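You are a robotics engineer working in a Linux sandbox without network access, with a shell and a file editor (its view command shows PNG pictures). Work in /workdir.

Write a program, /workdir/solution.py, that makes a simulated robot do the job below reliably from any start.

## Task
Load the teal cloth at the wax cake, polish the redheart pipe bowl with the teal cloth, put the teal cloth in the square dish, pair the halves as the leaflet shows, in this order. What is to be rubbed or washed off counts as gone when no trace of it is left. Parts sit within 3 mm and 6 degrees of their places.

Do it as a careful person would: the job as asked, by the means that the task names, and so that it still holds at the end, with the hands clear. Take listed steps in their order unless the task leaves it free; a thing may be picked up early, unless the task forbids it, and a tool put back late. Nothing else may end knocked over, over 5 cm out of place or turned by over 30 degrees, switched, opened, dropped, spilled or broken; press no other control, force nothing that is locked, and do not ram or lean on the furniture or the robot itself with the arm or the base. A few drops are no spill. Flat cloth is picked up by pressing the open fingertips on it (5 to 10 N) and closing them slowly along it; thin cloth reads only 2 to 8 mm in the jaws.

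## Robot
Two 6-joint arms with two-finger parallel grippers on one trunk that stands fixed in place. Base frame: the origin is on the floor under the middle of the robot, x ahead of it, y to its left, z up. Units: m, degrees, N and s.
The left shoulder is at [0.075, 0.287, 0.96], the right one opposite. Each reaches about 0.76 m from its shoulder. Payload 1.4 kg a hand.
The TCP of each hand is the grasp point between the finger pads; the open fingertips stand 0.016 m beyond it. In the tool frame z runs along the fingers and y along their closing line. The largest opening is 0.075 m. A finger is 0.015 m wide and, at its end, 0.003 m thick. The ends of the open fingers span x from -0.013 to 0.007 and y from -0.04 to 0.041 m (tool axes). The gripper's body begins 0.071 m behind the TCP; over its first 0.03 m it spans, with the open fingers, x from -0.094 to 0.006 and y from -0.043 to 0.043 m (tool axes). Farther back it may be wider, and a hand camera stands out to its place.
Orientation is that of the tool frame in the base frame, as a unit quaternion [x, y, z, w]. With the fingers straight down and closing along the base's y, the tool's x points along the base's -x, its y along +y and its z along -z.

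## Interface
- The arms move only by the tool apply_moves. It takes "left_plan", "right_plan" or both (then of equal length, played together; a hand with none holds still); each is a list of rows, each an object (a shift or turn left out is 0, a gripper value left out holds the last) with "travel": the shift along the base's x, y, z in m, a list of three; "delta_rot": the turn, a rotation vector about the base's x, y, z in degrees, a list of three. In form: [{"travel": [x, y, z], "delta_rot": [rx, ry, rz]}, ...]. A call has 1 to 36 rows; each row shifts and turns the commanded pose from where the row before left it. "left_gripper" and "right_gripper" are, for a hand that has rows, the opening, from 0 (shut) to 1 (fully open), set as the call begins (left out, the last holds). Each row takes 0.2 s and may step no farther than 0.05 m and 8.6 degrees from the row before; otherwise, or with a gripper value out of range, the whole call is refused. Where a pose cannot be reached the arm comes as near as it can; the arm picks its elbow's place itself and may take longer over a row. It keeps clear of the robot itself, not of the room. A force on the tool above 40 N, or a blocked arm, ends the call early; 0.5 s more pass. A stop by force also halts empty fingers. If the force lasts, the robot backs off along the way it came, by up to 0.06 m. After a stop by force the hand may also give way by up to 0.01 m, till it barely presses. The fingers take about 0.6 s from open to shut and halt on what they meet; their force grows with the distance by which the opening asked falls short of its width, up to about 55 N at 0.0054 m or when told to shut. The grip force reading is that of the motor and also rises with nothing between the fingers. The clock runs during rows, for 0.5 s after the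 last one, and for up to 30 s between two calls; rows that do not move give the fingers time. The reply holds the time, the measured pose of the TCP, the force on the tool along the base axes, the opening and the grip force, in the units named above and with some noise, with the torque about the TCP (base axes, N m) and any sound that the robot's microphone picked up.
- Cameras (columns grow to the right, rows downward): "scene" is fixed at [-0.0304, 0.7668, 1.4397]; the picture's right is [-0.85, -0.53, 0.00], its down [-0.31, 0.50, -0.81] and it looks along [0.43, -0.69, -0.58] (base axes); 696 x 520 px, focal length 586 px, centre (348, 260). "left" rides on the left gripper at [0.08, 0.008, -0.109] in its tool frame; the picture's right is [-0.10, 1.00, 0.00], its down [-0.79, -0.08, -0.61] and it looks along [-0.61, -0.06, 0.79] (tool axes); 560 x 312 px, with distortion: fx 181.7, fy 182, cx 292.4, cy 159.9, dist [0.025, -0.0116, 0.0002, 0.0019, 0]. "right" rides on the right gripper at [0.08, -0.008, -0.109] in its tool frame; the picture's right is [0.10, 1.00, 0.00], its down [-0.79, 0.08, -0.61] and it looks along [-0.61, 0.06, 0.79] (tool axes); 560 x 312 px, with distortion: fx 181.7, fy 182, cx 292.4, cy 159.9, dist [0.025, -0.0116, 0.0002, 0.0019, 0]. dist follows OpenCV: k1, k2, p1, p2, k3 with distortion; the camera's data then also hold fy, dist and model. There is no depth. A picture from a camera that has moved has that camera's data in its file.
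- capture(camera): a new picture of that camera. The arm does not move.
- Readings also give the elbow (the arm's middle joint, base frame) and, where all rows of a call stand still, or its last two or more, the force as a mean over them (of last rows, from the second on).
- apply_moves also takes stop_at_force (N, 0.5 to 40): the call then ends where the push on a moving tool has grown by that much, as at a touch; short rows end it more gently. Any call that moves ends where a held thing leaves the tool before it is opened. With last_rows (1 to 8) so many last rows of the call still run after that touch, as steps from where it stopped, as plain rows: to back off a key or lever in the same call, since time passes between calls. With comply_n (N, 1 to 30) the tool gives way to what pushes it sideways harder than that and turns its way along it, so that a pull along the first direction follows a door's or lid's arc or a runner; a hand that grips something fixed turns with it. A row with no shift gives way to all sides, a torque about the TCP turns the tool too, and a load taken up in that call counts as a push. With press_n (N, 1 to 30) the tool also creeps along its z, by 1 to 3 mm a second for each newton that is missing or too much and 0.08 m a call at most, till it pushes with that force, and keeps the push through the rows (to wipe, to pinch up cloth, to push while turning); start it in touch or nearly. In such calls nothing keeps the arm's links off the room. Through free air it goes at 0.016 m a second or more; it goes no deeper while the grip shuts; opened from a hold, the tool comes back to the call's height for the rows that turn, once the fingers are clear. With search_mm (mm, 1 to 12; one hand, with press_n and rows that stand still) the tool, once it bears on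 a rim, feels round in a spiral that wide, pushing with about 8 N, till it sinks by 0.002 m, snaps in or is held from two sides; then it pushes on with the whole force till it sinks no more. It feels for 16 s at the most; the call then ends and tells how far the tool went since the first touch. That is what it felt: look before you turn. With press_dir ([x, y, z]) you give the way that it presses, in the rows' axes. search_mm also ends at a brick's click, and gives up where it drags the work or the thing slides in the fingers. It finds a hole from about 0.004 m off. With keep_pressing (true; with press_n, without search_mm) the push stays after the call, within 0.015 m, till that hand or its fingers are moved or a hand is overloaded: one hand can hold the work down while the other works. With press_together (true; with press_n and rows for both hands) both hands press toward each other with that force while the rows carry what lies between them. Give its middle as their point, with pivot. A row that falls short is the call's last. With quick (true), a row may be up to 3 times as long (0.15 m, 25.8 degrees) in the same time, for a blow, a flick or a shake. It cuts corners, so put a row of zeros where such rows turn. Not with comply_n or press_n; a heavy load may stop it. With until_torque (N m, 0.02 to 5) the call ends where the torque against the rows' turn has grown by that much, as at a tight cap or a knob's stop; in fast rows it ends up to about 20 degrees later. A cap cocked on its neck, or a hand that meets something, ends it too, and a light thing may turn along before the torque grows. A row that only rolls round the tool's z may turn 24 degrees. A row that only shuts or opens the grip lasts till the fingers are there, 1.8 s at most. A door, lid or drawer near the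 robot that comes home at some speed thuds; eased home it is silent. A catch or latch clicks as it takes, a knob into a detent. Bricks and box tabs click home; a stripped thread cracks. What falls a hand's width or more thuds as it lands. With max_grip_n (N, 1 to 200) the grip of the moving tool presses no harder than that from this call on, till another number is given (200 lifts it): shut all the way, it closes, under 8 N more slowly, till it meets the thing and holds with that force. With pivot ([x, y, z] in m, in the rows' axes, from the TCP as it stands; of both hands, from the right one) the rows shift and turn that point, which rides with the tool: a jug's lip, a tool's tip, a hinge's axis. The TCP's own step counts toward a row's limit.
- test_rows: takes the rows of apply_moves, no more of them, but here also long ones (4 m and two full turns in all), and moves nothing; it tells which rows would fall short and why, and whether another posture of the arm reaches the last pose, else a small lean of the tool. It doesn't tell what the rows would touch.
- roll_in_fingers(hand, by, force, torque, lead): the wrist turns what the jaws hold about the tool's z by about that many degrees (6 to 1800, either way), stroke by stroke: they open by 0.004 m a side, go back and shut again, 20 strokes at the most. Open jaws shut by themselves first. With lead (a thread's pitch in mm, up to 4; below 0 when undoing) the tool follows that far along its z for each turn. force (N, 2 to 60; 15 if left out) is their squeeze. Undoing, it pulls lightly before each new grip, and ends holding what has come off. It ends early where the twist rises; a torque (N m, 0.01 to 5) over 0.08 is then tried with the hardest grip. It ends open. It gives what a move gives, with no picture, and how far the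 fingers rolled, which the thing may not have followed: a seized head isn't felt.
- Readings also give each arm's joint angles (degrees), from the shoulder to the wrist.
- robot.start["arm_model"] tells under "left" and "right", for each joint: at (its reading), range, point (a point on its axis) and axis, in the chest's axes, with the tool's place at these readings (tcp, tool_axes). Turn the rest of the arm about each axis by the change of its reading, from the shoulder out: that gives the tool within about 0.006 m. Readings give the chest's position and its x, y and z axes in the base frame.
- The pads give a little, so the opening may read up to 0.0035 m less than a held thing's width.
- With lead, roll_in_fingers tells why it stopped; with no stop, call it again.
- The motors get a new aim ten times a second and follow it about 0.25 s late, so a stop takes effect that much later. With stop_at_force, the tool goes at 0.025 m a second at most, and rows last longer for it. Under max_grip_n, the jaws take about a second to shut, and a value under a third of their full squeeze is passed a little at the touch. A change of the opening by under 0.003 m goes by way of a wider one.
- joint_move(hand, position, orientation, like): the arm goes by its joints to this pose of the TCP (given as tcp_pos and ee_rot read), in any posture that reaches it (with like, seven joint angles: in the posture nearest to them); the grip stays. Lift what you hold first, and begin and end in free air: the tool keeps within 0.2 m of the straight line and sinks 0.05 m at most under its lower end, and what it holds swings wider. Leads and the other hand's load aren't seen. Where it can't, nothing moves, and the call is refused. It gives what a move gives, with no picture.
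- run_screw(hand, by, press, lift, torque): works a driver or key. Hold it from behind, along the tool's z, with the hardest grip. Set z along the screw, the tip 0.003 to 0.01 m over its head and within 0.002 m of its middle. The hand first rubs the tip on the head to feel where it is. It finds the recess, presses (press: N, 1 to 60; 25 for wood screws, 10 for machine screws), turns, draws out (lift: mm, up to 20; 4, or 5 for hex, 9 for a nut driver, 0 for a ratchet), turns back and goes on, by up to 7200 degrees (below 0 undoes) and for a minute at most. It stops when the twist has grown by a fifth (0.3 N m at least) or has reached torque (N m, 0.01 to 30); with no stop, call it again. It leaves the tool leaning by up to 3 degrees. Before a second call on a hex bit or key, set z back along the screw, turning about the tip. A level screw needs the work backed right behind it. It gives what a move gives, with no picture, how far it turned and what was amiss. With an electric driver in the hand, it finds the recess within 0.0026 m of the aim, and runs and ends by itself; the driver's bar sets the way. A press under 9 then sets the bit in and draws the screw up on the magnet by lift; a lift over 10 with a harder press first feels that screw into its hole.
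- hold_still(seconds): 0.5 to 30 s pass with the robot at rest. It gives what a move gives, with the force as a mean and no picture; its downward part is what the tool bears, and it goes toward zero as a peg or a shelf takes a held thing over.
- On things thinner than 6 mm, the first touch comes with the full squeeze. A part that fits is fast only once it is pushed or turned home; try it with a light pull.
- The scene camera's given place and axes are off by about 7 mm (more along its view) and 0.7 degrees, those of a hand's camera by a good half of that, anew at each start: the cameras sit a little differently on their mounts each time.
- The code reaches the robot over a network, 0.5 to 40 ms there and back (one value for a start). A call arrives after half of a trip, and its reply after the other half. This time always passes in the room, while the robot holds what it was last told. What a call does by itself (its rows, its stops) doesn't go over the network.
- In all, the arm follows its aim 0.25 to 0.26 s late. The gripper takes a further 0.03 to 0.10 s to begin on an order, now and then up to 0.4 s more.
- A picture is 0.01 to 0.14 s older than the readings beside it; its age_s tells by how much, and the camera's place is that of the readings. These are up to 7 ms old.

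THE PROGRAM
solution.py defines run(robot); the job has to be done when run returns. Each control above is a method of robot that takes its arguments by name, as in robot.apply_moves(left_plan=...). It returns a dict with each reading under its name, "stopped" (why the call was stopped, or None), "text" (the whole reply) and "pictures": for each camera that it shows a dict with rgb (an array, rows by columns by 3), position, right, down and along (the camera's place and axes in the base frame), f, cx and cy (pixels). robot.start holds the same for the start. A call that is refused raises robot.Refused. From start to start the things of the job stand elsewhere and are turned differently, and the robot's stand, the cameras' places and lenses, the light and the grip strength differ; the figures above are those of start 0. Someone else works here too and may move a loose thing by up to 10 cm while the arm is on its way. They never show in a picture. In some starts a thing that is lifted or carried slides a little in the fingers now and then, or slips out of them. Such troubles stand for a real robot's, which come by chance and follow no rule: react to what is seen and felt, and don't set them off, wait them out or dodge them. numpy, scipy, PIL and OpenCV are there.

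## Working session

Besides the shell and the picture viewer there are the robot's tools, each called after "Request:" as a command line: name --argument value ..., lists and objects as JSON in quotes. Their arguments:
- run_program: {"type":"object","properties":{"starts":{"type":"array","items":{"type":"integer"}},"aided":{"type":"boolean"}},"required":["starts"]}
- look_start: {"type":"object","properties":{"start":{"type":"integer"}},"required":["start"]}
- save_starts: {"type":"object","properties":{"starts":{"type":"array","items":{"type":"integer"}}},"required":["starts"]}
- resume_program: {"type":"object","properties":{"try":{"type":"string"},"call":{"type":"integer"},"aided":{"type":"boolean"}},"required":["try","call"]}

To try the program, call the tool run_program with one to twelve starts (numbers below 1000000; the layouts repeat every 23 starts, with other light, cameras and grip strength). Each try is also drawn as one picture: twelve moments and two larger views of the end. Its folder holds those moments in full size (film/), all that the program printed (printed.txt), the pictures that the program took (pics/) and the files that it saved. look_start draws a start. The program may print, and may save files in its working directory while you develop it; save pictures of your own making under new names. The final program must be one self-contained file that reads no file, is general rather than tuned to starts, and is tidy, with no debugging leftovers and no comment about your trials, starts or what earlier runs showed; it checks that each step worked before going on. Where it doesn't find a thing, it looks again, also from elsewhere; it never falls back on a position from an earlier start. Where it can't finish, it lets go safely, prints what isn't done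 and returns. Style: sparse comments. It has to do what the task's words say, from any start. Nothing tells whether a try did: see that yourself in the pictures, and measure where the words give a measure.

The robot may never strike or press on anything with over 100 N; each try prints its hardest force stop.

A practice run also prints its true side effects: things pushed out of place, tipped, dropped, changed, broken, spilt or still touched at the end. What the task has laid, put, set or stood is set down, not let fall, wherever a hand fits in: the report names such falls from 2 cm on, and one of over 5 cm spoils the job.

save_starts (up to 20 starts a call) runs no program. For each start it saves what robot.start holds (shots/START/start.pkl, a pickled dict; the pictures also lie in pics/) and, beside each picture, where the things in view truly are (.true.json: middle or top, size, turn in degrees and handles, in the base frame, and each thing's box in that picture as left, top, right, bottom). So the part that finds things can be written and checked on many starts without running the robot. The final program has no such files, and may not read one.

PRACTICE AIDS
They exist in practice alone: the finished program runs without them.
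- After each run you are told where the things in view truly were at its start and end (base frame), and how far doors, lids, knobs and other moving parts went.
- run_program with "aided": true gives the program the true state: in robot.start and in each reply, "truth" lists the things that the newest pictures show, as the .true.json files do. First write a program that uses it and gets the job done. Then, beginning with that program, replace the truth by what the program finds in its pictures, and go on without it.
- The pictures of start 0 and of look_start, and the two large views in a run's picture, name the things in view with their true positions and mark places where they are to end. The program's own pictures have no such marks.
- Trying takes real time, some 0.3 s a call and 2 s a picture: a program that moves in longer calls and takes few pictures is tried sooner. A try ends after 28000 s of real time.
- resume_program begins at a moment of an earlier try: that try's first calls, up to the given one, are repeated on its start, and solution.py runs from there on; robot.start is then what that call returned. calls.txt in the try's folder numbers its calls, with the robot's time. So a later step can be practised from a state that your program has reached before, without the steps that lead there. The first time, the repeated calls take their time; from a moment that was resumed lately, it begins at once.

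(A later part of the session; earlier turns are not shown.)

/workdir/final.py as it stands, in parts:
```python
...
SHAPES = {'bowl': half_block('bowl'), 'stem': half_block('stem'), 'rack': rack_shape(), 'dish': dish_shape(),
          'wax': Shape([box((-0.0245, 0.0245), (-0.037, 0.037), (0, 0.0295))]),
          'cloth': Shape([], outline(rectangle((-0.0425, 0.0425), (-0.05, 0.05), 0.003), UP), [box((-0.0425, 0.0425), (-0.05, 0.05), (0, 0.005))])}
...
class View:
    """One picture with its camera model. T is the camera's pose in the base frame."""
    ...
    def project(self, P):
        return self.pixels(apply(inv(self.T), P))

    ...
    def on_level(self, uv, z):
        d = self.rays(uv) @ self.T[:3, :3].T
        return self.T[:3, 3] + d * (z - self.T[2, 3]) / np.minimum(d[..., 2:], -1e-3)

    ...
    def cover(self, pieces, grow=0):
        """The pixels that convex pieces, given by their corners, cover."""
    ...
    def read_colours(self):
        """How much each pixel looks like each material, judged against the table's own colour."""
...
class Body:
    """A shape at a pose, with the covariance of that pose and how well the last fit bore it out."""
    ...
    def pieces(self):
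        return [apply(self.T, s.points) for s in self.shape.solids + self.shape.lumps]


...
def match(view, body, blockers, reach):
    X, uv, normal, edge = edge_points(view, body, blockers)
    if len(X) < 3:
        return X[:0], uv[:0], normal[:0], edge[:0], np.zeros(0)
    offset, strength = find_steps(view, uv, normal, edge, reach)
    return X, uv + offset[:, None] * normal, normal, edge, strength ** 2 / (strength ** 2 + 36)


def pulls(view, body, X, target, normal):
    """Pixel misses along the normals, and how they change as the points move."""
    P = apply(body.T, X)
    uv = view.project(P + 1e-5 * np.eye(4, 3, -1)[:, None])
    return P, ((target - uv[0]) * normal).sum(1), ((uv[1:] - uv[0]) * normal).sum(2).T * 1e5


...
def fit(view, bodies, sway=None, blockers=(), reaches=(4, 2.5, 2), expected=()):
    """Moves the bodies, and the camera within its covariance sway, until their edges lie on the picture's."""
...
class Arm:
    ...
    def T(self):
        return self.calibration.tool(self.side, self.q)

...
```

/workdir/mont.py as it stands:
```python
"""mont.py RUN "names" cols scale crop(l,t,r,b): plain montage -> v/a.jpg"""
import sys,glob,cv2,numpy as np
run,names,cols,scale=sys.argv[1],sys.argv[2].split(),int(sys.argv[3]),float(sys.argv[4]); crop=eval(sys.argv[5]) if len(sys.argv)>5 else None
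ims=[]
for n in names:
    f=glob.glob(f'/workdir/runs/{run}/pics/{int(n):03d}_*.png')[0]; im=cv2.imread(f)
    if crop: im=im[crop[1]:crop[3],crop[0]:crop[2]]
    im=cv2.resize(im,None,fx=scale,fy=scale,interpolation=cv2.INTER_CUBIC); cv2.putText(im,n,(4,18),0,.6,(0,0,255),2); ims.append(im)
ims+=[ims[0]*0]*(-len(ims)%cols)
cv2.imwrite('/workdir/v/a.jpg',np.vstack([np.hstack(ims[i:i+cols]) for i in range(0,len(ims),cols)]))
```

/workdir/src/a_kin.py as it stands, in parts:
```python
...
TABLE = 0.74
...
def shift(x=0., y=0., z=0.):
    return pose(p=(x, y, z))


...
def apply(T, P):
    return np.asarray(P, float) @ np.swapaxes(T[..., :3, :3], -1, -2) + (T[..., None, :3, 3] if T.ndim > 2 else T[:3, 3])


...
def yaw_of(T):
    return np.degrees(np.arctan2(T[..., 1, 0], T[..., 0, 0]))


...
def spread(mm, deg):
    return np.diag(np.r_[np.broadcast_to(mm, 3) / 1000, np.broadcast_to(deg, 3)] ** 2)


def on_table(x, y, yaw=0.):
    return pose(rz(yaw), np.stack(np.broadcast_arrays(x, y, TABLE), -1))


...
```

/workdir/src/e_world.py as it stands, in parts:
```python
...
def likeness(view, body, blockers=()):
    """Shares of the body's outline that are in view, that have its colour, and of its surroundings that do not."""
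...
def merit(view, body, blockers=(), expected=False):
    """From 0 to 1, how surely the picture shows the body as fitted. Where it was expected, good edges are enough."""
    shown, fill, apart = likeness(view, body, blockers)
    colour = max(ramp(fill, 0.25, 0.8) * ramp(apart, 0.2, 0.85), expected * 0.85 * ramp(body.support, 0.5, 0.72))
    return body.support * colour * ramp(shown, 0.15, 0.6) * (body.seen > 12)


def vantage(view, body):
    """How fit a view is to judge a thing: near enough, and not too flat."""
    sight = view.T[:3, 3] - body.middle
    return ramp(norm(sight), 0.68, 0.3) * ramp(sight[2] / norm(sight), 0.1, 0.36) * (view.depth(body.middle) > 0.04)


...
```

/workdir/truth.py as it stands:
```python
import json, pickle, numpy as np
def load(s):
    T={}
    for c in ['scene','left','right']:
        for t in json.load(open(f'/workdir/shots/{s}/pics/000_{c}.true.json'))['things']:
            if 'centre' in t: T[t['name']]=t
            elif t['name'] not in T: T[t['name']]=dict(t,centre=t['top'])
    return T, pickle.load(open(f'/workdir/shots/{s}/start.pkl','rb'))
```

```bash
cd /workdir && cat src/f_plan.py
```

```text
from e_world import *

PAD = np.array([(0.007, 0, -0.05), (0.007, 0, 0.016), (-0.008, 0, 0.016), (-0.013, 0, 0.01), (-0.03, 0, -0.012)])
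PICK_GAP, RACK_GAP, DIP = 0.052, 0.038, 6
LEAFLET = (shift(0.07) @ pose(ry(18)) @ shift(0.02, 0, 0.14), np.array([0.02, 0.2, 0.14]))


Grasp = namedtuple('Grasp', 'T gap width cost')
Leg = namedtuple('Leg', 'arm grasp place last cost')


def grasp(kind, azimuth, tilt, back=0., up=0., aside=0., gap=PICK_GAP, on_studs=False):
    """The tool's pose on a part: low on its sides and as near its middle as the studs allow, or on its ends or studs."""
    R = aim(azimuth, tilt)
    edge = np.vstack([np.linspace(a, b, 25) for a, b in zip(PAD, PAD[1:])]) @ R.T
    z = (0.0035 if kind == 'stem' else 0.009) + up - edge[:, 2].min()
    cost = 250 * back + 250 * up + 0.05 * max(-tilt, 0) + 150 * (PICK_GAP - gap)
    if azimuth % 180:
        return Grasp(pose(R, (0, -(R @ (0, 0, 0.009))[1] - back * R[1, 2], z)), gap + LENGTH - WIDTH - 0.004, LENGTH, cost + 2)
    if on_studs:
        return Grasp(pose(R, STUD[kind] - R @ (0.002, 0, 0.011) + (0, aside, 0.001)), gap + 0.008, WIDTH + 0.008, cost + 8)
    places = np.arange(-0.05, 0.02, 0.0005)
    free = norm(edge + np.outer(places, (1, 0, 0))[:, None] + (0, 0, z) - STUD[kind]).min(1) > STUD_RADIUS + 0.004
    x = min(places[free.argmin() - 1] - 0.001, -(R @ TIP)[0])
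    return Grasp(pose(R, (x - back, aside, z)), gap, WIDTH, cost)


def plain_grasps(kind):
    return [grasp(kind, a, t) for a in (0, 180) for t in (-12, -4, 4, 12, 20, 27, 33, 38, 42, 45, 48, 50, 52)]


def awkward_grasps(kind):
    """For parts that lie far out or close beside something."""
    ways = [dict(back=b, up=u) for b in (0, 0.006, 0.012) for u in (0, 0.004, 0.009) if kind == 'bowl' or b < 0.01 and u < 0.005]
    ways += [dict(on_studs=True)]
    openings = [{}, dict(gap=0.04)] + [dict(gap=0.038, aside=y) for y in (-0.0035, 0.0035)]
    return [grasp(kind, a, t, **way, **opening) for a in ((0, 180, 90, -90) if kind == 'bowl' else (0, 180))
            for t in (4, 20, 27, 33, 38, 42, 45, 48, 51, 54, 56, 58) for way in ways for opening in openings]


def turning_grasps(kind):
    """Grasps from all round, on the sides or the ends, each with as much of the pads on the wood as its depth allows."""
    shape, block, grasps = SHAPES[kind], np.eye(3) if kind == 'bowl' else ry(-SLOPE), []
    finger = Solid(np.vstack([PAD + (0, y, 0) for y in (-1, 1)]))
    pad = np.array([(x, y, z) for x in (-0.007, -0.003, 0.001, 0.005) for y in (-1, 1) for z in (0.014, 0.01, 0.006, 0.002)])
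    asides = np.arange(-0.016, 0.0161, 0.001)
    for across, width in ((0, WIDTH), (180, WIDTH), (90, LENGTH), (-90, LENGTH)):
        for R in block @ rz(across) @ ry(np.arange(0, 360, 8)):
            for depth in (-0.012, -0.006, 0., 0.006):
                T = pose(R, shape.middle + (np.outer(asides, (1, 0, 0)) + (0, 0, depth - TIP[2])) @ R.T)
                share = ramp(shape.solids[0].distance(apply(T, pad * (1, width / 2 - 0.003, 1))), 0.0005, -0.0025).reshape(-1, 4, 2, 4).mean((1, 3)).min(1)
                on_stud = (width == WIDTH) & (finger.distance(apply(inv(T), [STUD[kind]]))[:, 0] < STUD_RADIUS + 0.003)
                cost = 12 * (1 - share) ** 2 + 120 * np.hypot(asides, depth) + 99 * on_stud
                if cost.min() < 8:
                    grasps.append(Grasp(T[cost.argmin()], max(PICK_GAP, width + 0.022), width, cost.min()))
    return grasps


def tips_at(R, point):
    return pose(R, point) @ shift(*-TIP)


def nips(kind):
    """The fingertips on the two nearest corners, not quite square to them: enough to draw a part over the table."""
    points, grasps = SHAPES[kind].solids[0].points, []
    tops = points[points[:, 2] > 0.004]
    for side, skew in product((0, 180, 90, -90), (0, -10, 10, -20, 20, -30, 30)):
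        corners = tops[np.argsort(tops @ rz(side)[:, 0])[:2]] @ rz(side + skew)
        for tilt, overlap, below in product((30, 40, 46, 50, 53, 55, 57, 59, 61), (0.007, 0.011, 0.016), (0.003, 0.007)):
            point = (corners[:, 0].max() + overlap, corners[:, 1].mean(), max(corners[:, 2].min() - below, 0.0075))
            cost = 0.004 * skew ** 2 + 350 * (0.016 - overlap) + 300 * (0.007 - below)
            grasps.append(Grasp(tips_at(aim(side + skew, tilt), rz(side + skew) @ point), OPEN if side % 180 else 0.06, None, cost))
    return grasps


GRASPS = {kind: (plain_grasps(kind), awkward_grasps(kind), turning_grasps(kind)) for kind in STUD}
NIPS = {kind: nips(kind) for kind in STUD}


def box_distance(P, T, half):
    return norm(np.maximum(np.abs(apply(inv(T), P)) - half, 0))


class Planner:
    """Chooses hands and grasps, and places on the table where a part is put down to be taken anew."""

    def __init__(self, world, skip=()):
        self.world = world
        bodies = [world.rack] + [b for n, b in world.things.items() if n not in skip]
        self.boxes = [(b.T @ T, half) for b in bodies for T, half in b.shape.boxes] + [world.platform()]
        self.foreign = cKDTree(np.vstack([world.CELLS[world.covered > world.bare, :2], [(9, 9)]]))

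    def crowding(self, T, balls):
        """A cost that grows as the hand nears things; those only guessed at are never ruled out."""
        P, radius = apply(T, balls[..., :3]), balls[..., 3]
        height = P[..., 2] - radius - TABLE
        sure = np.where(radius > 0.01, 2.5 * height, np.where(height > 0.001, 1., height))
        guessed = box_distance(P, self.world.rack.T @ LEAFLET[0], LEAFLET[1]) - radius
        low = (height < 0.065) | (P[..., 0] < 0.27)
        sure[low] = np.minimum(sure[low], np.min([box_distance(P[low], *b) for b in self.boxes], 0) - radius[low])
        low = height < 0.04
        beside = self.foreign.query(P[low][:, :2], distance_upper_bound=0.06)[0] - radius[low]
        guessed[low] = np.minimum(guessed[low], np.maximum(beside, height[low] - 0.028))
        sure, guessed = sure.min(-1), guessed.min(-1)
        return np.where(sure > -0.0015, 7 * ramp(sure, 0.014, 0) ** 2 + 12 * ramp(sure, 0.004, -0.0015)
                        + 16 * ramp(guessed, 0.01, -0.012) ** 2, np.inf)

    def cost(self, arm, T, gaps):
        """The cost of tool poses, each with its opening; those that have failed before cost more."""
        q = arm.joints(T)
        room = joint_room(q)
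        cost, fine = np.full(room.shape, np.inf), (room > 0) & (T[..., 2, 2] < -0.3)
        if fine.any():
            gaps, index = np.unique(np.broadcast_to(gaps, room.shape)[fine], return_inverse=True)
            balls = np.array([hand_balls(gap, arm.side) for gap in gaps])[index]
            cost[fine] = 5 * ramp(room[fine], 22, 0) ** 2 + 2.5 * ramp(q[fine][:, 2], BENT + 14, BENT - 10) + self.crowding(T[fine], balls)
        for failed in arm.mishaps:
            cost += 6 * ramp(norm((T - failed)[..., :3, 3]), 0.015, 0.005) * ramp(norm((T - failed)[..., :3, :3], (-2, -1)), 0.22, 0.05)
        return cost

    def costs(self, grasps, places, gap=None):
        """For each place of a part, the cost of each hand with each grasp."""
        places, tools, gaps = np.reshape(places, (-1, 1, 4, 4)), np.array([g.T for g in grasps]), gap or [g.gap for g in grasps]
        return np.block([[self.cost(arm, places[k:k + 50] @ tools, gaps) + (np.inf if arm.held else 0) for arm in self.world.arms]
                         for k in range(0, len(places), 50)])

    def pick_costs(self, grasps, start):
        return self.costs(grasps, start).reshape(2, -1) + [g.cost for g in grasps]

    def free_room(self, P):
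        """How far points on the table lie from anything but bare table."""
        world = self.world
        unknown = cKDTree(world.CELLS[world.covered >= world.bare, :2])
        return np.min([box_distance(P, *b) for b in self.boxes] + [unknown.query(P[:, :2])[0] + 0.015], 0)

    def spots(self, count=14):
        P = self.world.CELLS
        P = P[(P[:, 0] > 0.265) & (P[:, 0] < 0.54) & (P[:, 1] > -0.36) & (P[:, 1] < 0.42)]
        room = self.free_room(P)
        worth, chosen = np.where(room > 0.04, np.minimum(room, 0.075) - 0.06 * np.abs(P[:, 1]), -1), []
        while len(chosen) < count and worth.max() > 0:
            chosen.append(worth.argmax())
            worth[norm(P - P[chosen[-1]]) < 0.055] = -1
        return P[chosen], 3 * ramp(room[chosen], 0.07, 0.04)

    def staging(self, rests=(np.eye(4),), count=14, step=15):
        """Poses for a part on the free spots, turned all ways, with the cost of each."""
        P, cost = self.spots(count)
        places = on_table(P[:, :1], P[:, 1:2], np.arange(0, 360, step))[:, :, None] @ np.array(rests)
        return places.reshape(-1, 4, 4), np.repeat(cost, places[0].size // 16)

    def cheapest(self, grasps, start, goals, table, staging):
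        """The first leg of the cheapest way to any goal; the table prices each goal for each hand and grasp."""
        leg = 10 + np.tile([g.cost for g in grasps], 2)
        first = 10 + self.pick_costs(grasps, start).ravel()
        places, ahead = goals, table.min(0)
        if (first + ahead).min() > 20 + ahead.min():
            stages, extra = staging()
            middle, places = self.costs(grasps, stages), np.concatenate([goals, stages])
            for _ in range(3):
                table = np.vstack([table[:len(goals)], middle + (extra + (middle + leg + ahead).min(1))[:, None]])
                ahead = table.min(0)
        k = (first + ahead).argmin()
        best = table[:, k].argmin()
        return Leg(self.world.arms[k // len(grasps)], grasps[k % len(grasps)], places[best], best < len(goals), (first + ahead)[k])

    def route(self, kind, start, goals, goal_costs):
        if not upright(start):
            return self.route_upright(kind, start)
        grasps, awkward, _ = GRASPS[kind]
        cost = self.pick_costs(awkward, start).min(0)
        grasps = grasps + [awkward[k] for k in np.argsort(cost)[:14] if np.isfinite(cost[k])]
        return self.cheapest(grasps, start, goals, goal_costs(grasps), self.staging)

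    def route_upright(self, kind, start):
        """Each leg turns a fallen part by a quarter at most. The last may leave it on an edge, from which it tips upright."""
        tips = np.array([(0, 0, 0)] + [s * a * np.eye(3)[k] for s in (1, -1) for a in (12, 24) for k in (0, 1)])
        lows = (SHAPES[kind].corners @ turn(tips)[:, 2].T).min(0)
        goals, extra = self.staging(pose(turn(tips), -np.outer(lows, UP)), 5, 30)
        grasps = GRASPS[kind][2]
        table = self.costs(grasps, goals) + (extra + np.resize(0.2 * norm(tips), len(goals)))[:, None]
        leg = self.cheapest(grasps, start, goals, table, lambda: self.staging(RESTS[kind][1:], 5, 30))
        return leg._replace(last=False, cost=leg.cost / 2)

    def route_home(self, kind, start, home):
        """A stem may come down slightly nose-up where the arm is too short otherwise."""
        def prices(grasps):
            if kind == 'stem':
                costs = [self.costs(grasps, home @ pose(ry(-a), (0, 0, 0.0004 * a)), RACK_GAP) + 0.8 * a for a in (0, 3, 6, 9)]
            else:
                costs = [np.maximum(*[self.costs(grasps, home @ T, RACK_GAP) for T in (np.eye(4), pose(ry(DIP), (-0.004, 0, 0.006)))])]
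            return np.where(np.tile([g.width == WIDTH for g in grasps], 2), np.min(costs, 0), np.inf)
        return self.route(kind, start, home[None], prices)

    def ways_in(self, kind, part):
        """Free shifts of a part over the table, each with the cost of grasping it afterwards."""
        ways = np.vstack([ring(length, 16) for length in (0.03, 0.055, 0.08)])
        swept = np.vstack(part.pieces()) + np.linspace(0, 1, 9)[:, None, None, None] * ways[:, None]
        room = np.min([box_distance(swept, *b) for b in self.boxes], 0).min(-1)
        ways = ways[(room[1:] > np.minimum(room[0], 0.007)).all(0)]
        if not len(ways):
            raise Trouble('a part is hemmed in')
        reach = np.min([norm((part.middle + ways)[:, :2] - (0.06, 0.3 * side)) for side in (1, -1)], 0)
        later = self.costs(GRASPS[kind][0 if upright(part.T) else 2], pose(p=ways) @ part.T).min(1)
        return ways, np.minimum(later, 20) + 100 * np.maximum(reach, 0.62) + 30 * norm(ways)

    def pull(self, kind, part):
        """A hand, a nip and the shift to make with it, or None."""
        ways, worth = self.ways_in(kind, part)
        cost, options = self.pick_costs(NIPS[kind], part.T), []
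        for k, j in zip(*np.unravel_index(np.argsort(cost, None)[:12], cost.shape)):
            arm, nip = self.world.arms[k], NIPS[kind][j]
            total = cost[k, j] + worth + np.max([self.cost(arm, pose(p=s * ways) @ part.T @ nip.T, nip.gap) for s in (0.3, 0.6, 1)], 0)
            options.append((total.min(), arm, nip, ways[total.argmin()]))
        best = min(options, key=lambda option: option[0])
        return best[1:] if upright(part.T) and best[0] < worth.min() + 60 else None

    def drag(self, kind, part):
        """A hand, its pose with the shut tips on top of a part, and the shift to make with it."""
        solid, (ways, worth) = part.shape.solids[0], self.ways_in(kind, part)
        worth += 150 * (part.pieces()[0][:, 2].max() - TABLE - 0.02) * np.abs(ways @ part.T[:3, 1]) / norm(ways)
        along = np.array([0.004, 0.012] if kind == 'bowl' else [-0.0155, -0.012, -0.006, 0.002, 0.01])
        points = apply(part.T, part.shape.middle + np.outer(along, (1, 0, 0)))
        planes = solid.planes @ inv(part.T)
        planes = planes[planes[:, 2] > 0.2]
        points[:, 2] = (-(points[:, :2] @ planes[:, :2].T + planes[:, 3]) / planes[:, 2]).min(1)
        veer, tilt, roll = np.meshgrid((-20, -12, -5, 0, 5, 12, 20), (10, 25, 38, 46, 52, 56, 62), np.arange(-105, 106, 15))
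        # Leaning far over, the fingers touch with their smooth backs instead of their pads.
        awkward, options = np.tile((0.03 * np.abs(roll) + 0.05 * tilt + 20 * (tilt > 57)).ravel(), len(along)), []
        for arm in (arm for arm in self.world.arms if not arm.held):
            azimuth = np.degrees(np.arctan2(part.middle[1] - 0.3 * arm.side, part.middle[0] - 0.06))
            R = (aim(azimuth + veer, tilt) @ rz(roll)).reshape(-1, 3, 3)
            T = tips_at(R, points[:, None] + 0.003 * UP).reshape(-1, 4, 4)
            balls = hand_balls(0, arm.side)[8:]
            own = (solid.distance(apply(inv(part.T) @ T, balls[:, :3])) - balls[:, 3]).min(1)
            cost = self.cost(arm, T, 0) + 20 * ramp(own, 0.002, -0.002) + awkward
            cost += 100 * norm(apply(T, [TIP])[:, 0, :2] - part.middle[:2])
            for k in np.argsort(cost)[:8]:
                total = cost[k] + worth + np.maximum(*[self.cost(arm, pose(p=s * ways) @ T[k], 0) for s in (0.5, 1)])
                options.append((total.min(), arm, inv(part.T) @ T[k], ways[total.argmin()]))
        best = min(options, key=lambda option: option[0])
        if not np.isfinite(best[0]):
            raise Trouble('a part is out of reach')
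        return best[1:]
```

```bash
cd /workdir && cat src/h_job.py
```

```text
from g_hands import *

BOWL = 'redheart bowl'
PINCH_GAP, PRESS = 0.045, 4
HANGING = Shape([], outline(rectangle((-0.04, 0.04), (-0.015, 0.015), 0.035), UP))
HOLD = grasp('bowl', 0, 45, back=0.011)
RUB = pose(ry(20) @ aim(90, 5), (0.004, 0, 0.003)) @ shift(*-TIP)


class Job(Hands):
    """The steps of the task. The right hand works the cloth while the left one steadies the bowl."""

    def __init__(self, robot):
        super().__init__(robot)
        self.waxed, self.hazy, self.trouble = False, None, None

    def easiest(self, arm, point, azimuths, gap, skip, turn_cost=0., stroke=np.zeros(3)):
        """The most upright comfortable pose with the fingertips at a point, and room for a stroke either way."""
        azimuth, tilt = np.meshgrid(azimuths, np.arange(-32, 42, 3))
        poses, planner = tips_at(aim(azimuth, tilt), point), Planner(self, skip)
        cost = np.maximum(*[planner.cost(arm, shift(*s * stroke) @ poses, gap) for s in (-1, 1)])
        cost += np.maximum(0.1 * tilt, -0.2 * tilt) + turn_cost
        if not np.isfinite(cost.min()):
            raise Trouble(f'the {arm.name} hand cannot get at the {skip[0]}')
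        return poses.reshape(-1, 4, 4)[cost.argmin()]

    def beside(self, arm, T):
        """Above a pose and to its easier side, so that the hanging cloth hides nothing there."""
        poses = shift(z=0.07) @ T @ pose(p=[(0, -0.06, 0), (0, 0.06, 0)])
        return poses[(Planner(self).cost(arm, poses, 0.004) + 30 * norm(poses[:, :2, 3] - (0.3, 0.3 * arm.side))).argmin()]

    def take_cloth(self):
        arm = self.right
        cloth, skew = self.find('cloth'), np.tile([0, -12, 12, -25, 25], 2)
        T = self.easiest(arm, cloth.middle, yaw_of(cloth.T) + np.repeat([0, 180], 5) + skew, PINCH_GAP, ['cloth'], 0.12 * np.abs(skew))
        self.move(arm, shift(z=0.035) @ hover(T), opening=OPEN)
        self.look(arm, ['cloth'])
        if self.things['cloth'].trust < 0.5 or norm(self.things['cloth'].middle - cloth.middle) > 0.015:
            raise Trouble('the cloth has moved')
        T = shift(*self.things['cloth'].middle - cloth.middle) @ T
        arm.go(shift(z=0.025) @ T, 0.015, opening=PINCH_GAP)
        view = self.look(arm)
        if view.sample(view.maps['teal'], view.project(apply(T, TIP) + ring(0.012, 8))).mean() < 0.5:
            self.lose('cloth')
        arm.go(shift(z=0.007) @ T, 0.008)
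        arm.settle(shift(z=0.005) @ T, TIP, (3, 3, 3), 4)
        arm.go(shift(z=-0.014) @ T, 0.005, touching=True)
        arm.send(rest=10, opening=0, max_grip_n=7)
        arm.send(rest=3, opening=0, max_grip_n=200)
        trace('pinch', arm.gap * 1e3, 'tilt', np.degrees(np.arccos(-T[2, 2])), arm.force, arm.miss(T, TIP))  # dev
        self.things.pop('cloth')
        arm.held = Body(HANGING, shift(*TIP))
        arm.held.name = 'cloth'
        arm.go(shift(z=0.07) @ T, 0.01)
        self.watch(arm)

    def scrub(self, arm, face, T, reach, edge, rounds, drive):
        """Presses the cloth on a face and moves it to and fro along the face's x; gives the distance that it slid.

        The arm is soft, so it also leans, by the forces in drive (aside, forth, back), which are tuned stroke by stroke.
        """
        along, across, normal = face[:3, :3].T
        arm.go(shift(*0.012 * normal) @ T, 0.01)
        arm.settle(shift(*0.012 * normal) @ T, TIP, 3, 4, 2)
        way, at, distance = -1, 0., 0.
        path = [arm.lean(arm.joints(shift(*z * normal) @ T), -push * normal, TIP) for z, push in ((0.007, 0), (0.003, 0), (0, 1), (0, 2.5), (0, PRESS))]
        for lap in range(rounds):
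            for _ in range(1 if lap < 4 else 3):
                for s, share in ((-0.6, 0.7), (0., 1), (0.6, 1), (1, 1), (1, 1)):
                    q = arm.joints(shift(*way * s * reach * along) @ T)
                    path.append(arm.lean(q, way * share * drive[way] * along + drive[0] * across - PRESS * normal, TIP))
                way = -way
            arm.follow(path, touching=True)
            x, y, z = -arm.miss(T, TIP)[:3] @ face[:3, :3]
            trace('scrub', np.array([x, y, z]) * 1e3, drive[-way], drive[0], arm.force, arm.gap * 1e3)  # dev
            drive[-way] = np.clip(drive[-way] + np.clip(130 * (reach + way * x), -1, 1), -0.8, 2 * PRESS)
            drive[0] = np.clip(drive[0] - 70 * y, -2, 2)
            if z < -0.007 or abs(x) > edge or not self.still_holds(arm):
                break
            distance, at, path = distance + abs(x - at) * (1 if lap < 4 else 3), x, []
        arm.go(shift(*0.04 * normal) @ T, 0.012)
        return distance

    def load_cloth(self):
        arm = self.right
        if not arm.held:
            self.take_cloth()
        wax = self.find('wax')
        top = apply(wax.T, (0, 0, 0.032))
        T = self.easiest(arm, top, yaw_of(wax.T) + np.arange(0, 360, 15), 0.004, ['wax'], stroke=0.035 * wax.T[:3, 1])
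        self.move(arm, self.beside(arm, T), 0.045)
        if 'wax' not in self.watch(arm, ['wax']).fresh:
            self.lose('wax')
        if norm(self.things['wax'].middle - wax.middle) > 0.015:
            raise Trouble('the wax has moved')
        T = shift(*self.things['wax'].middle - wax.middle) @ T
        arm.go(shift(z=0.04) @ T, 0.015)
        if self.scrub(arm, wax.T @ pose(rz(90)), T, 0.02, 0.036, 6, [0., 1.2, 1.5]) < 0.1:
            self.lose('wax')
        self.watch(arm)
        self.waxed = True

    def bench_costs(self, planner, places):
        cost = planner.cost(self.left, places @ HOLD.T, HOLD.gap) + planner.cost(self.right, places @ SEAT @ RUB, 0.004)
        return cost + 20 * ramp(norm(places[..., :3, 3] - self.things['wax'].middle), 0.19, 0.1)

    def bench_bowl(self):
        """Sees to it that the bowl lies where one hand can hold it and the other rub it."""
        def benches():
            planner = Planner(self, [BOWL])
            places, extra = planner.staging()
            cost = extra + self.bench_costs(planner, places)
            best = np.argsort(cost)[:25]
            return planner, places[best], cost[best]

        def route(start):
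            planner, places, cost = benches()
            return planner.route('bowl', start, places, lambda grasps: planner.costs(grasps, places) + 2 * (cost - cost[0])[:, None])

        self.find('wax')
        for _ in range(3):
            start = self.find(BOWL).T
            planner, _, cost = benches()
            trace('bench', self.bench_costs(planner, start[None]), cost[0])  # dev
            if upright(start) and self.bench_costs(planner, start[None])[0] < cost[0] + 5:
                return
            if self.right.held and route(start).cost > 45:
                self.lay_cloth_aside()
            self.move_part(BOWL, route, lambda leg: self.put_down(leg.arm, leg.place, leg.grasp.gap))

    def redness(self):
        """The haze greys the bowl; this is its red over its green, as the hand that holds it sees it."""
        view = self.look(self.left, [BOWL])
        inside = cv2.erode(view.cover(self.things[BOWL].pieces()[:1]).astype(np.uint8), np.ones((7, 7))) > 0
        if (inside & ~view.hidden).sum() < 30:
            raise Trouble('the bowl cannot be seen')
        trace('red', np.percentile(view.tint[inside & ~view.hidden, 0], [5, 25, 50, 75, 95]) * 100)  # dev
        return np.median(view.tint[inside & ~view.hidden, 0])

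    def rub_bowl(self):
        """Rubs until a whole further round makes the bowl no redder, and gives its redness then."""
        left, right = self.arms
        self.take_hold(left, BOWL, HOLD)
        left.steadying = True
        reds, rubbed, drive = [self.redness()], 0., [0., 0.9, 1.7]
        self.hazy = self.hazy or reds[0]
        face = self.things[BOWL].T @ SEAT
        right.travel(shift(*0.05 * face[:3, 2] + 0.03 * face[:3, 0]) @ face @ RUB, 0.045)
        right.go(shift(*0.035 * face[:3, 2]) @ face @ RUB, 0.015)
        for _ in range(14):
            self.watch(right)
            face = self.things[BOWL].T @ SEAT
            rubbed += self.scrub(right, face, face @ RUB, 0.009, 0.018, 7, drive)
            trace('rubbed', rubbed * 1e3)  # dev
            if rubbed > 0.15:
                reds, rubbed = reds + [self.redness()], 0.
                if len(reds) > 2 and reds[-1] < reds[-2] + 0.025:
                    break
        else:
            raise Trouble('the cloth does not stay on the bowl')
        self.watch(right)
        self.park(right)
        left.steadying = False
        left.relax(rest=4, opening=PICK_GAP)
        left.go(hover(left.T), 0.012)
        self.sight(left, BOWL)
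        return reds[-1]

    def polish(self):
        """Where the bowl stops short of a deep red, fresh wax shows whether more haze comes off."""
        red = 0.
        for _ in range(4):
            self.bench_bowl()
            if not self.waxed or not self.right.held:
                self.load_cloth()
            before, red = red, self.rub_bowl()
            if red > self.hazy + 0.42 or self.hazy + 0.15 < red < before + 0.04:
                return
            self.waxed = False
        raise Trouble('the haze does not come off the bowl')

    def lay_cloth(self, T):
        arm = self.right
        arm.go(shift(z=0.04) @ T, 0.015)
        arm.settle(shift(z=0.04) @ T, TIP, (2, 2, 8), 5)
        arm.go(T, 0.007, touching=True)
        arm.held, self.last_seen['cloth'] = None, apply(T, TIP)
        arm.relax(rest=4, opening=0.03)
        arm.go(shift(z=0.1) @ T, 0.015)

    def lay_cloth_aside(self):
        places, extra = Planner(self).spots()
        place = places[(extra + 8 * norm(places - (0.4, -0.15, TABLE))).argmin()]
        T = self.easiest(self.right, place + 0.008 * UP, np.arange(0, 360, 15), 0.03, ['cloth'])
        self.move(self.right, shift(z=0.09) @ T, 0.045)
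        self.lay_cloth(T)

    def put_cloth(self):
        arm = self.right
        if not arm.held and self.cloth_in_dish():
            return
        if not arm.held:
            self.take_cloth()
        dish = self.find('dish')
        T = self.easiest(arm, apply(dish.T, (0, 0, 0.016)), yaw_of(dish.T) + np.array([90, -90, 0, 180]), 0.03, ['dish'], np.array([0, 0, 4, 4]))
        self.move(arm, shift(z=0.09) @ T, 0.045)
        self.watch(arm, ['dish'])
        if self.things['dish'].trust < 0.5 or norm(self.things['dish'].middle - dish.middle) > 0.015:
            raise Trouble('the dish has moved')
        self.lay_cloth(shift(*self.things['dish'].middle - dish.middle) @ T)
        self.look(arm, ['dish', 'cloth'])
        if not self.cloth_in_dish():
            raise Trouble('the cloth is not in the dish')

    def cloth_in_dish(self):
        cloth, dish = self.find('cloth'), self.find('dish')
        P = np.abs(apply(inv(dish.T), cloth.patch)[:, :2])
        trace('cloth in dish', apply(inv(dish.T), cloth.middle) * 1e3, (P < (0.068, 0.058)).all(1).mean(), true('dish'))  # dev
        return (P < (0.068, 0.058)).all(1).mean() > 0.88

    def next_part(self, left_over, faults):
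        """Strays go first, bowls before stems and easy parts before hard ones, which leaves more room for those."""
        best, least = None, np.inf
        for name in left_over:
            bowl = name.replace('stem', 'bowl')
            blocked = any(self.lies_at(other, name, 0.04) for other in left_over if other != name)
            stray = name in self.fallen or name in self.things and off_rack(self.rack, self.things[name]) == 0
            cost = 40 * faults[name] + 35 * ('stem' in name) + 200 * blocked - 100 * stray
            if cost < least and faults[name] < 7 and (name == bowl or bowl not in left_over):
                cost += np.clip(self.route_home(name, self.things[name].T).cost - 22, 0, 30) if self.knows(name) else 30
                best, least = (name, cost) if cost < least else (best, least)
        return best

    def pair_all(self):
        """Seats every part, then looks over the whole rack and does again whatever has not stayed in its place."""
        faults = dict.fromkeys(PARTS, 0)
        left_over = sorted(PARTS, key=lambda name: name != BOWL)
        for _ in range(3):
            while left_over:
                name = self.next_part(left_over, faults)
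                if name is None:
                    raise Trouble(f'these are not in their places: {", ".join(left_over)}')
                if self.attempt(self.pair, name):
                    left_over.remove(name)
                    continue
                faults[name] += 1
                if faults[name] % 2 == 0 and name in self.things and off_rack(self.rack, self.things[name]) > 0:
                    self.upset(name)
                bowl = name.replace('stem', 'bowl')
                if faults[name] > 1 and bowl != name and not self.lies_at(name, name, 0.04) and not self.attempt(self.inspect, bowl):
                    left_over.append(bowl)
            stems = [name for name in PARTS if 'stem' in name]
            for y in (-0.07, 0.07):
                view = self.look_at(apply(self.rack.T, (0, y, 0.04)), ())
                stems = [name for name in stems if not (view and vantage(view, self.things[name]) > 0.9 and self.examine(view, name))]
            left_over = [name for name in stems if not self.attempt(self.inspect, name)]
            if not left_over:
                return
        raise Trouble(f'these do not stay in their places: {", ".join(left_over)}')

    def attempt(self, step, *arguments):
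        """Tells whether a step worked; after any trouble the hands are cleared first."""
        try:
            step(*arguments)
            return True
        except Trouble as trouble:
            trace('TROUBLE', trouble)  # dev
            print(f'Setback: {trouble}.')
            self.trouble = trouble
        for _ in range(3):
            try:
                self.recover()
                return False
            except Trouble as trouble:
                trace('TROUBLE in recovery', trouble)  # dev
                print(f'Setback while clearing the hands: {trouble}.')
        return False

    def finish(self):
        """Lays down whatever is still held and takes the hands away."""
        self.attempt(self.recover)
        if self.right.held and not self.right.held.shape.solids:
            self.attempt(self.lay_cloth_aside)
        for arm in self.arms:
            self.attempt(self.park, arm)


def run(robot):
    job = Job(robot)
    steps = [(job.begin, 2, 'looking over the table'), (job.polish, 8, 'waxing the cloth and polishing the redheart bowl'),
             (job.put_cloth, 6, 'putting the cloth in the dish'), (job.pair_all, 1, 'pairing the halves')]
    try:
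        while steps and any(job.attempt(steps[0][0]) for _ in range(steps[0][1])):
            steps.pop(0)
    except Exception as error:
        trace('ERROR', __import__('traceback').format_exc())  # dev
        job.trouble = error
    job.finish()
    print(f'Not done: {"; ".join(step[2] for step in steps)} ({job.trouble})' if steps else 'Done.')
```

```bash
cd /workdir && ls runs/037_start27 runs/037_start27/pics | head -20; cat near.py; cat runs/037_start27/pics/311_left.json; sed -n 1,40p src/hooks.py; cat driver.py
```

```text
runs/037_start27:
calls.txt
film
film.png
pics
printed.txt
solution.py

runs/037_start27/pics:
000_left.json
000_left.png
000_right.json
000_right.png
000_scene.json
000_scene.png
005_left.json
005_left.png
006_left.json
006_left.png
008_left.json
"""near.py RUN x y [r] : lists pictures whose fingertips are near a point (clean runs)"""
import sys,json,glob,os,numpy as np
def pics(run):
    out=[]
    for f in sorted(glob.glob(f'/workdir/runs/{run}/pics/*.json'),key=lambda f:int(os.path.basename(f).split('_')[0])):
        d=json.load(open(f))
        if 'scene' in f: continue
        R=np.column_stack([d['right'],d['down'],d['along']]); s=1 if 'left' in f else -1
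        M=np.column_stack([(-.1*s,1,0),(-.79,-.08*s,-.61),(-.61,-.06*s,.79)])
        Rt=R@M.T; p=np.array(d['position'])-Rt@(.08,.008*s,-.109)
        out.append((os.path.basename(f)[:-5],p,Rt,d))
    return out
if __name__=='__main__':
    x,y=map(float,sys.argv[2:4]); r=float(sys.argv[4]) if len(sys.argv)>4 else .04
    for n,p,R,d in pics(sys.argv[1]):
        if np.hypot(p[0]-x,p[1]-y)<r: print(n,np.round(p*1e3).astype(int).tolist(),round(np.degrees(np.arccos(-R[2,2]))),end=' | ')
{"position": [0.518, 0.5267, 0.8682], "right": [0.9852, 0.1596, 0.0618], "down": [-0.0082, -0.3163, 0.9486], "along": [0.171, -0.9351, -0.3103], "f": 181.7, "cx": 292.4, "cy": 159.9, "fy": 182.0, "dist": [0.025, -0.0116, 0.0002, 0.0019, 0], "model": "radial", "age_s": 0.028}"""dev-only tracing; the build strips every line that ends in '# dev'"""
import numpy as np, pickle, os
S={'rec':None,'f':None,'n':0}
def fmt(a):
    if isinstance(a,np.ndarray):
        a=a.astype(float)
        if a.shape==(6,): a=a*[1e3,1e3,1e3,1,1,1]
        return '['+' '.join(f'{x:.1f}' for x in a.ravel())+']'
    return f'{a:.2f}' if isinstance(a,(float,np.floating)) else str(a)
def trace(*a):
    r=S['rec']
    if r is None: return
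    if S['f'] is None: S['f']=open('trace.txt','w')
    S['f'].write(f"{len(r.log)-1} p{S['n']} t{r.t:.0f} "+' '.join(fmt(x) for x in a)+'\n'); S['f'].flush()
def snap(w,v,arm):
    r=S['rec']
    if r is None: return
    S['n']+=1
    r.snaps.append(dict(call=len(r.log)-1,T=v.T,arm=arm.name,score=v.score,fresh=set(v.fresh),hidden=np.packbits(v.hidden),rack=w.rack.T,tool=arm.T,mount=arm.mount,
        things={n:(b.T,b.support,b.merit,b.trust) for n,b in w.things.items()},held=arm.held and hasattr(arm.held,'rest') and (arm.held.name,arm.T@arm.held.T,arm.held.merit)))
def true(name):
    r=S['rec']; t=r and r.truth.get({'wax':'wax cake','dish':'square dish'}.get(name,name.replace(' ',' pipe ')))
    if not t: return ''
    c=np.array(r.first['teal cloth']['centre'])+(.130,.108,0)
    return f"TRUE {np.round((np.array(t['centre'])-c)*1e3-(0,0,-2),1).tolist()} {t.get('yaw')} {t.get('tilt','')}"
def which(robot):
    """dev: the layout number, from the true place of the wax"""
    import truth
    w=[t for t in robot.start['truth'] if t['name']=='wax cake' or 'bowl' in t['name'] and 'centre' in t]
    return min(range(23),key=lambda s:sum(np.abs(np.array(truth.load(s)[0].get(t['name'],t)['centre'])-t['centre']).sum() for t in w))
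import sys; sys.path[:0]=['/workdir','/workdir/src']
import dev, hooks, h_job
def run(robot):
    r=dev.Rec(robot)
    try: h_job.run(r)
    finally: r.save()
```

```bash
cd /workdir && python mont.py 037_start27 "311 594 607 609 616 640" 3 5 "(240,70,360,150)"
```

```text
(no output)
```

View /workdir/v/a.jpg

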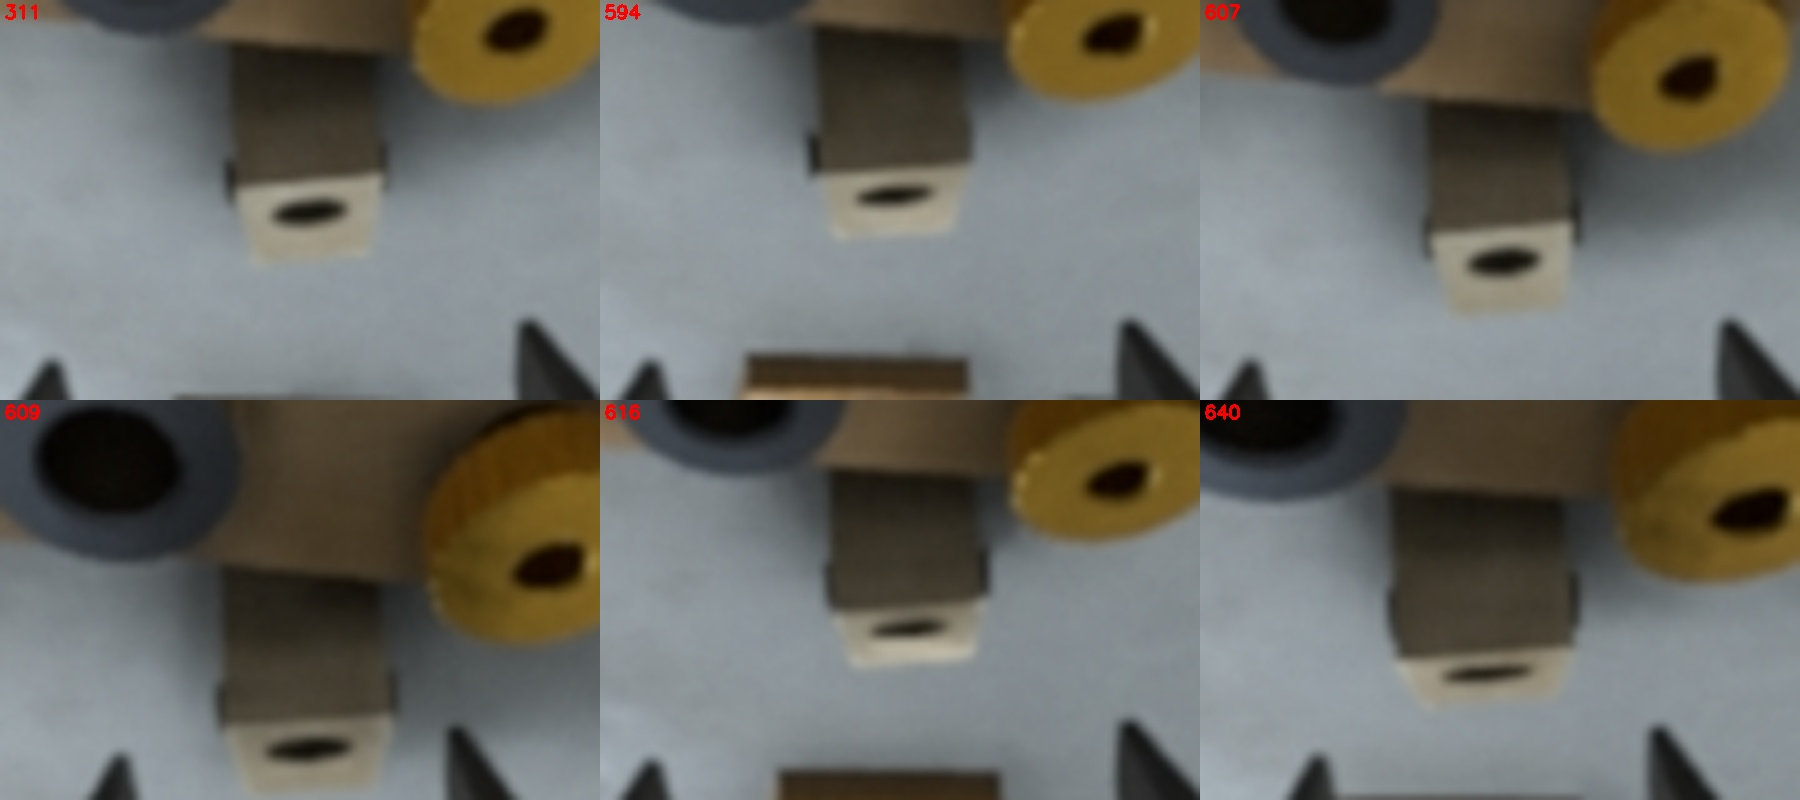

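```bash
cd /workdir && cat > t12.py <<'EOF'
import sys,json,glob; sys.path[:0]=['/workdir','/workdir/src']
from e_world import *
def load(run,n):
    f=glob.glob(f'/workdir/runs/{run}/pics/{int(n):03d}_*.png')[0]
    d=json.load(open(f[:-3]+'json')); d['rgb']=cv2.imread(f)[...,::-1]
    v=View(d); v.read_colours(); return v
if __name__=='__main__':
  ims=[]
  for n,(u,w) in ((311,(301,107)),(594,(298,104)),(607,(300,119)),(609,(301,135)),(616,(301,112)),(640,(296,120))):
    v=load('037_start27',n); best=None
    at=v.on_level(np.array([u,w-6.]),TABLE+.02)
    for dx in (-.004,0,.004):
      for dy in (-.01,-.005,0,.005,.01):
        for dz in (-.008,-.004,0,.004,.008):
          b=Body(SHAPES['bowl'],shift(z=dz)@on_table(at[0]+dx,at[1]+dy,-79),spread(3,2),'pale')
          fit(v,[b],None,(),(4,2.5,1.8))
          if best is None or b.support>best.support: best=b
    b=best; sh,fill,ap=likeness(v,b)
    inside=v.cover(b.pieces()[:1])
    print(n,(b.T[:3,3]*1e3).round(),round(yaw_of(b.T)),'sup %.2f shown %.2f fill %.2f apart %.2f merit %.2f %.2f'%(b.support,sh,fill,ap,merit(v,b),merit(v,b,(),True)),'vant %.2f'%vantage(v,b),np.percentile(v.tint[inside],[20,50,85],axis=0).round(2).tolist())
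    im=cv2.resize(v.rgb[70:150,240:360,::-1].astype(np.uint8),None,fx=5,fy=5,interpolation=cv2.INTER_CUBIC)
    X,t,nn,e,tr=match(v,b,(),1.8); uv=v.project(apply(b.T,X)); miss=pulls(v,b,X,t,nn)[1]
    for p,s in zip(uv,tr/(1+(miss/.9)**4)): cv2.circle(im,tuple(((p-(240,70)+.5)*5).astype(int).tolist()),2,(0,int(255*s),int(255*(1-s))),-1)
    ims.append(im)
  cv2.imwrite('v/a.jpg',np.vstack([np.hstack(ims[:3]),np.hstack(ims[3:])])[::1,::1])
EOF
python t12.py
```

```text
311 [558. 376. 744.] -78 sup 0.65 shown 1.00 fill 0.31 apart 0.97 merit 0.07 0.37 vant 1.00 [[0.09, -0.29, -1.28], [0.14, -0.24, -0.87], [0.21, -0.13, -0.02]]
594 [559. 371. 742.] -77 sup 0.69 shown 1.00 fill 0.27 apart 0.99 merit 0.02 0.49 vant 1.00 [[0.09, -0.29, -1.23], [0.14, -0.25, -0.91], [0.21, -0.14, -0.08]]
607 [558. 368. 739.] -77 sup 0.73 shown 1.00 fill 0.38 apart 0.99 merit 0.17 0.62 vant 1.00 [[0.09, -0.27, -1.27], [0.14, -0.23, -0.85], [0.17, -0.14, -0.05]]
609 [556. 371. 741.] -80 sup 0.64 shown 1.00 fill 0.28 apart 1.00 merit 0.03 0.34 vant 1.00 [[0.1, -0.28, -1.27], [0.14, -0.24, -0.88], [0.19, -0.16, -0.27]]
616 [559. 372. 746.] -79 sup 0.67 shown 1.00 fill 0.29 apart 0.98 merit 0.05 0.43 vant 1.00 [[0.09, -0.28, -1.23], [0.14, -0.24, -0.93], [0.17, -0.13, 0.01]]
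640 [559. 369. 742.] -79 sup 0.58 shown 1.00 fill 0.20 apart 1.00 merit 0.00 0.19 vant 1.00 [[0.12, -0.31, -1.27], [0.14, -0.25, -0.91], [0.21, -0.17, -0.41]]
```

```bash
cd /workdir && python near.py 037_start104 0.72 0.02 0.07; echo; python - <<'EOF'
import truth
for t in truth.load(12)[0].values(): print(t['name'],t.get('centre'),t.get('yaw'))
EOF
wc -l runs/037_start104/calls.txt; grep -n -i "stop" runs/037_start104/calls.txt | head; sed -n 1,4p runs/037_start104/calls.txt | cut -c1-250
```

```text
805_right [683, 8, 820] 57 | 808_right [712, 12, 782] 56 | 810_right [712, 13, 770] 56 | 817_right [681, 3, 813] 56 | 819_right [704, 10, 782] 57 | 821_right [707, 5, 768] 56 | 829_right [696, 3, 818] 57 | 831_right [717, 14, 782] 56 | 833_right [721, 12, 770] 57 | 840_right [697, 2, 815] 56 | 842_right [723, 5, 780] 56 | 845_right [724, 6, 773] 57 | 854_right [698, 0, 815] 56 | 856_right [718, 12, 781] 57 | 859_right [720, 8, 767] 56 | 866_right [702, 1, 820] 57 | 868_right [723, 3, 782] 56 | 871_right [722, 9, 768] 56 | 878_right [701, 2, 817] 56 | 880_right [726, 5, 782] 57 | 882_right [725, 11, 771] 57 | 890_right [701, -3, 815] 56 | 892_right [723, 6, 781] 57 | 894_right [725, 7, 766] 57 | 901_right [702, 4, 818] 57 | 903_right [726, 12, 781] 57 | 907_right [722, 8, 764] 57 | 916_right [704, -2, 820] 57 | 918_right [729, 2, 785] 57 | 921_right [727, 5, 768] 57 | 929_right [704, -4, 817] 57 | 931_right [727, 5, 783] 57 | 933_right [728, 7, 769] 57 | 940_right [705, -3, 817] 57 | 942_right [727, 6, 782] 56 | 944_right [732, 0, 769] 57 | 952_right [707, -2, 820] 56 | 954_right [730, 5, 784] 56 | 960_right [731, 7, 769] 57 | 967_right [708, -3, 818] 56 | 970_right [730, 6, 783] 56 | 973_right [734, -1, 767] 57 | 981_right [706, 2, 818] 57 | 983_right [731, 3, 781] 56 |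 985_right [730, 10, 772] 57 | 993_right [718, -9, 818] 62 | 995_right [746, -9, 780] 62 | 998_right [742, 0, 767] 62 | 1008_right [721, -18, 817] 63 | 1010_right [744, -2, 782] 63 | 1012_right [746, -8, 769] 62 | 1021_right [716, -7, 818] 63 | 1023_right [740, -5, 778] 62 | 1026_right [738, 1, 766] 62 | 1042_right [718, -7, 816] 63 | 1044_right [741, -1, 779] 63 | 1046_right [740, 4, 769] 63 | 1065_right [718, -7, 815] 63 | 1067_right [741, 0, 781] 62 | 1069_right [743, -2, 768] 62 | 1076_right [716, -5, 814] 63 | 1078_right [741, 1, 779] 62 | 1080_right [745, -3, 766] 62 | 1088_right [716, -6, 814] 62 | 1090_right [740, 0, 776] 62 | 1095_right [742, -1, 766] 63 | 1108_right [714, -2, 813] 62 | 1110_right [741, 1, 781] 62 | 1112_right [744, -3, 767] 63 | 1119_right [716, -7, 814] 62 | 1121_right [740, -1, 779] 62 | 1125_right [739, 3, 765] 62 | 1133_right [717, -8, 813] 62 | 1135_right [741, 0, 778] 63 | 1138_right [744, -2, 767] 63 | 1146_right [717, -8, 815] 62 | 1148_right [743, -1, 780] 62 | 1150_right [745, -3, 767] 63 | 1157_right [715, -6, 813] 62 | 1159_right [741, -2, 781] 62 | 1161_right [743, -1, 766] 62 | 1168_right [712, -5, 813] 62 | 1170_right [739, 2, 780] 63 | 1172_right [741, -2, 765] 62 | 1180_right [716, -7, 815] 62 | 1182_right [740, -2, 780] 62 | 1185_right [743, -1, 768] 62 | 1192_right [712, -4, 812] 63 | 1194_right [738, -1, 781] 63 | 1197_right [739, 3, 766] 63 | 1204_right [714, -4, 816] 63 | 1206_right [740, 0, 781] 63 | 1208_right [742, -2, 768] 63 | 1226_right [718, -7, 814] 62 | 1228_right [740, -1, 781] 62 | 1233_right [742, -1, 767] 62 | 1240_right [714, -3, 815] 63 | 1242_right [740, 0, 782] 63 | 1245_right [741, 0, 766] 62 | 
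teal cloth [0.505, 0.052, 0.742] None
wax cake [0.42, -0.044, 0.755] 75.0
redheart pipe bowl [0.464, -0.251, 0.757] 37.0
square dish [0.3, -0.188, 0.748] 104.0
boxwood pipe bowl [0.421, 0.173, 0.757] 136.0
boxwood pipe stem [0.427, -0.163, 0.745] 19.0
purpleheart pipe bowl [0.412, 0.502, 0.757] -149.0
purpleheart pipe stem [0.737, 0.016, 0.745] -2.0
holly pipe bowl [0.496, 0.341, 0.757] 173.0
holly pipe stem [0.559, -0.05, 0.745] 11.0
ebony pipe bowl [0.426, 0.316, 0.757] -175.0
ebony pipe stem [0.651, -0.163, 0.745] 3.0
redheart pipe stem [0.689, -0.088, 0.745] 1.0
1188 runs/037_start104/calls.txt
1 1.7 s joint_move
2 3.0 s joint_move
3 6.2 s apply_moves
4 6.2 s capture
```

```bash
cd /workdir && python mont.py 037_start104 "805 817 840 878 929 993" 3 1 && cp v/a.jpg v/b.jpg && python - <<'EOF'
import cv2,numpy as np
a=cv2.imread('/workdir/v/b.jpg'); s=cv2.imread('/workdir/runs/037_start104/pics/000_scene.png')
import glob; fs=sorted(glob.glob('/workdir/runs/037_start104/film/*')); print(fs[-3:])
e=cv2.imread(fs[-1]); e=cv2.resize(e,(840,628)); s=cv2.resize(s,(840,628))
cv2.imwrite('/workdir/v/a.jpg',np.vstack([a,np.hstack([s,e])]))
EOF
grep -a "DRAG\|dragged" runs/034_start81/trace.txt | cut -c1-200
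```

```text
['/workdir/runs/037_start104/film/09_1411s.png', '/workdir/runs/037_start104/film/10_1739s.png', '/workdir/runs/037_start104/film/11_2054s.png']
543 p204 t896 DRAG purpleheart stem False right [-30.6 -73.9 0.0] [-17.5 -0.0 13.6] [24, 87, 33, 3, -5, -92] 
552 p207 t920 dragged [6.6 0.1 9.9 0.9 -1.5 -0.6] [10.9 5.6 -4.3]
555 p208 t925 DRAG purpleheart stem False right [-30.6 -73.9 0.0] [-17.5 0.0 13.6] [22, 85, 39, 0, 1, -87] 
563 p211 t941 dragged [5.9 0.5 9.1 0.8 -1.3 -0.4] [11.0 5.2 -4.9]
566 p212 t946 DRAG purpleheart stem False right [-56.6 -56.6 0.0] [-14.0 -0.0 14.5] [23, 82, 45, -4, -5, -91] 
575 p215 t964 dragged [6.7 2.0 10.7 1.2 -1.8 -0.5] [9.2 6.4 -4.2]
578 p216 t968 DRAG purpleheart stem False right [-30.6 -73.9 0.0] [-14.0 -0.0 14.5] [23, 80, 49, -6, -4, -91] 
586 p219 t986 dragged [6.8 0.6 10.0 1.0 -1.7 -0.8] [10.6 6.3 -4.4]
666 p249 t1136 DRAG purpleheart stem False right [-56.6 -56.6 0.0] [2.7 4.6 -2.6] [25, 71, 57, -4, -2, 0] 
677 p252 t1164 dragged [11.5 3.5 17.6 1.5 -3.1 -0.0] [9.3 6.2 -3.9]
```

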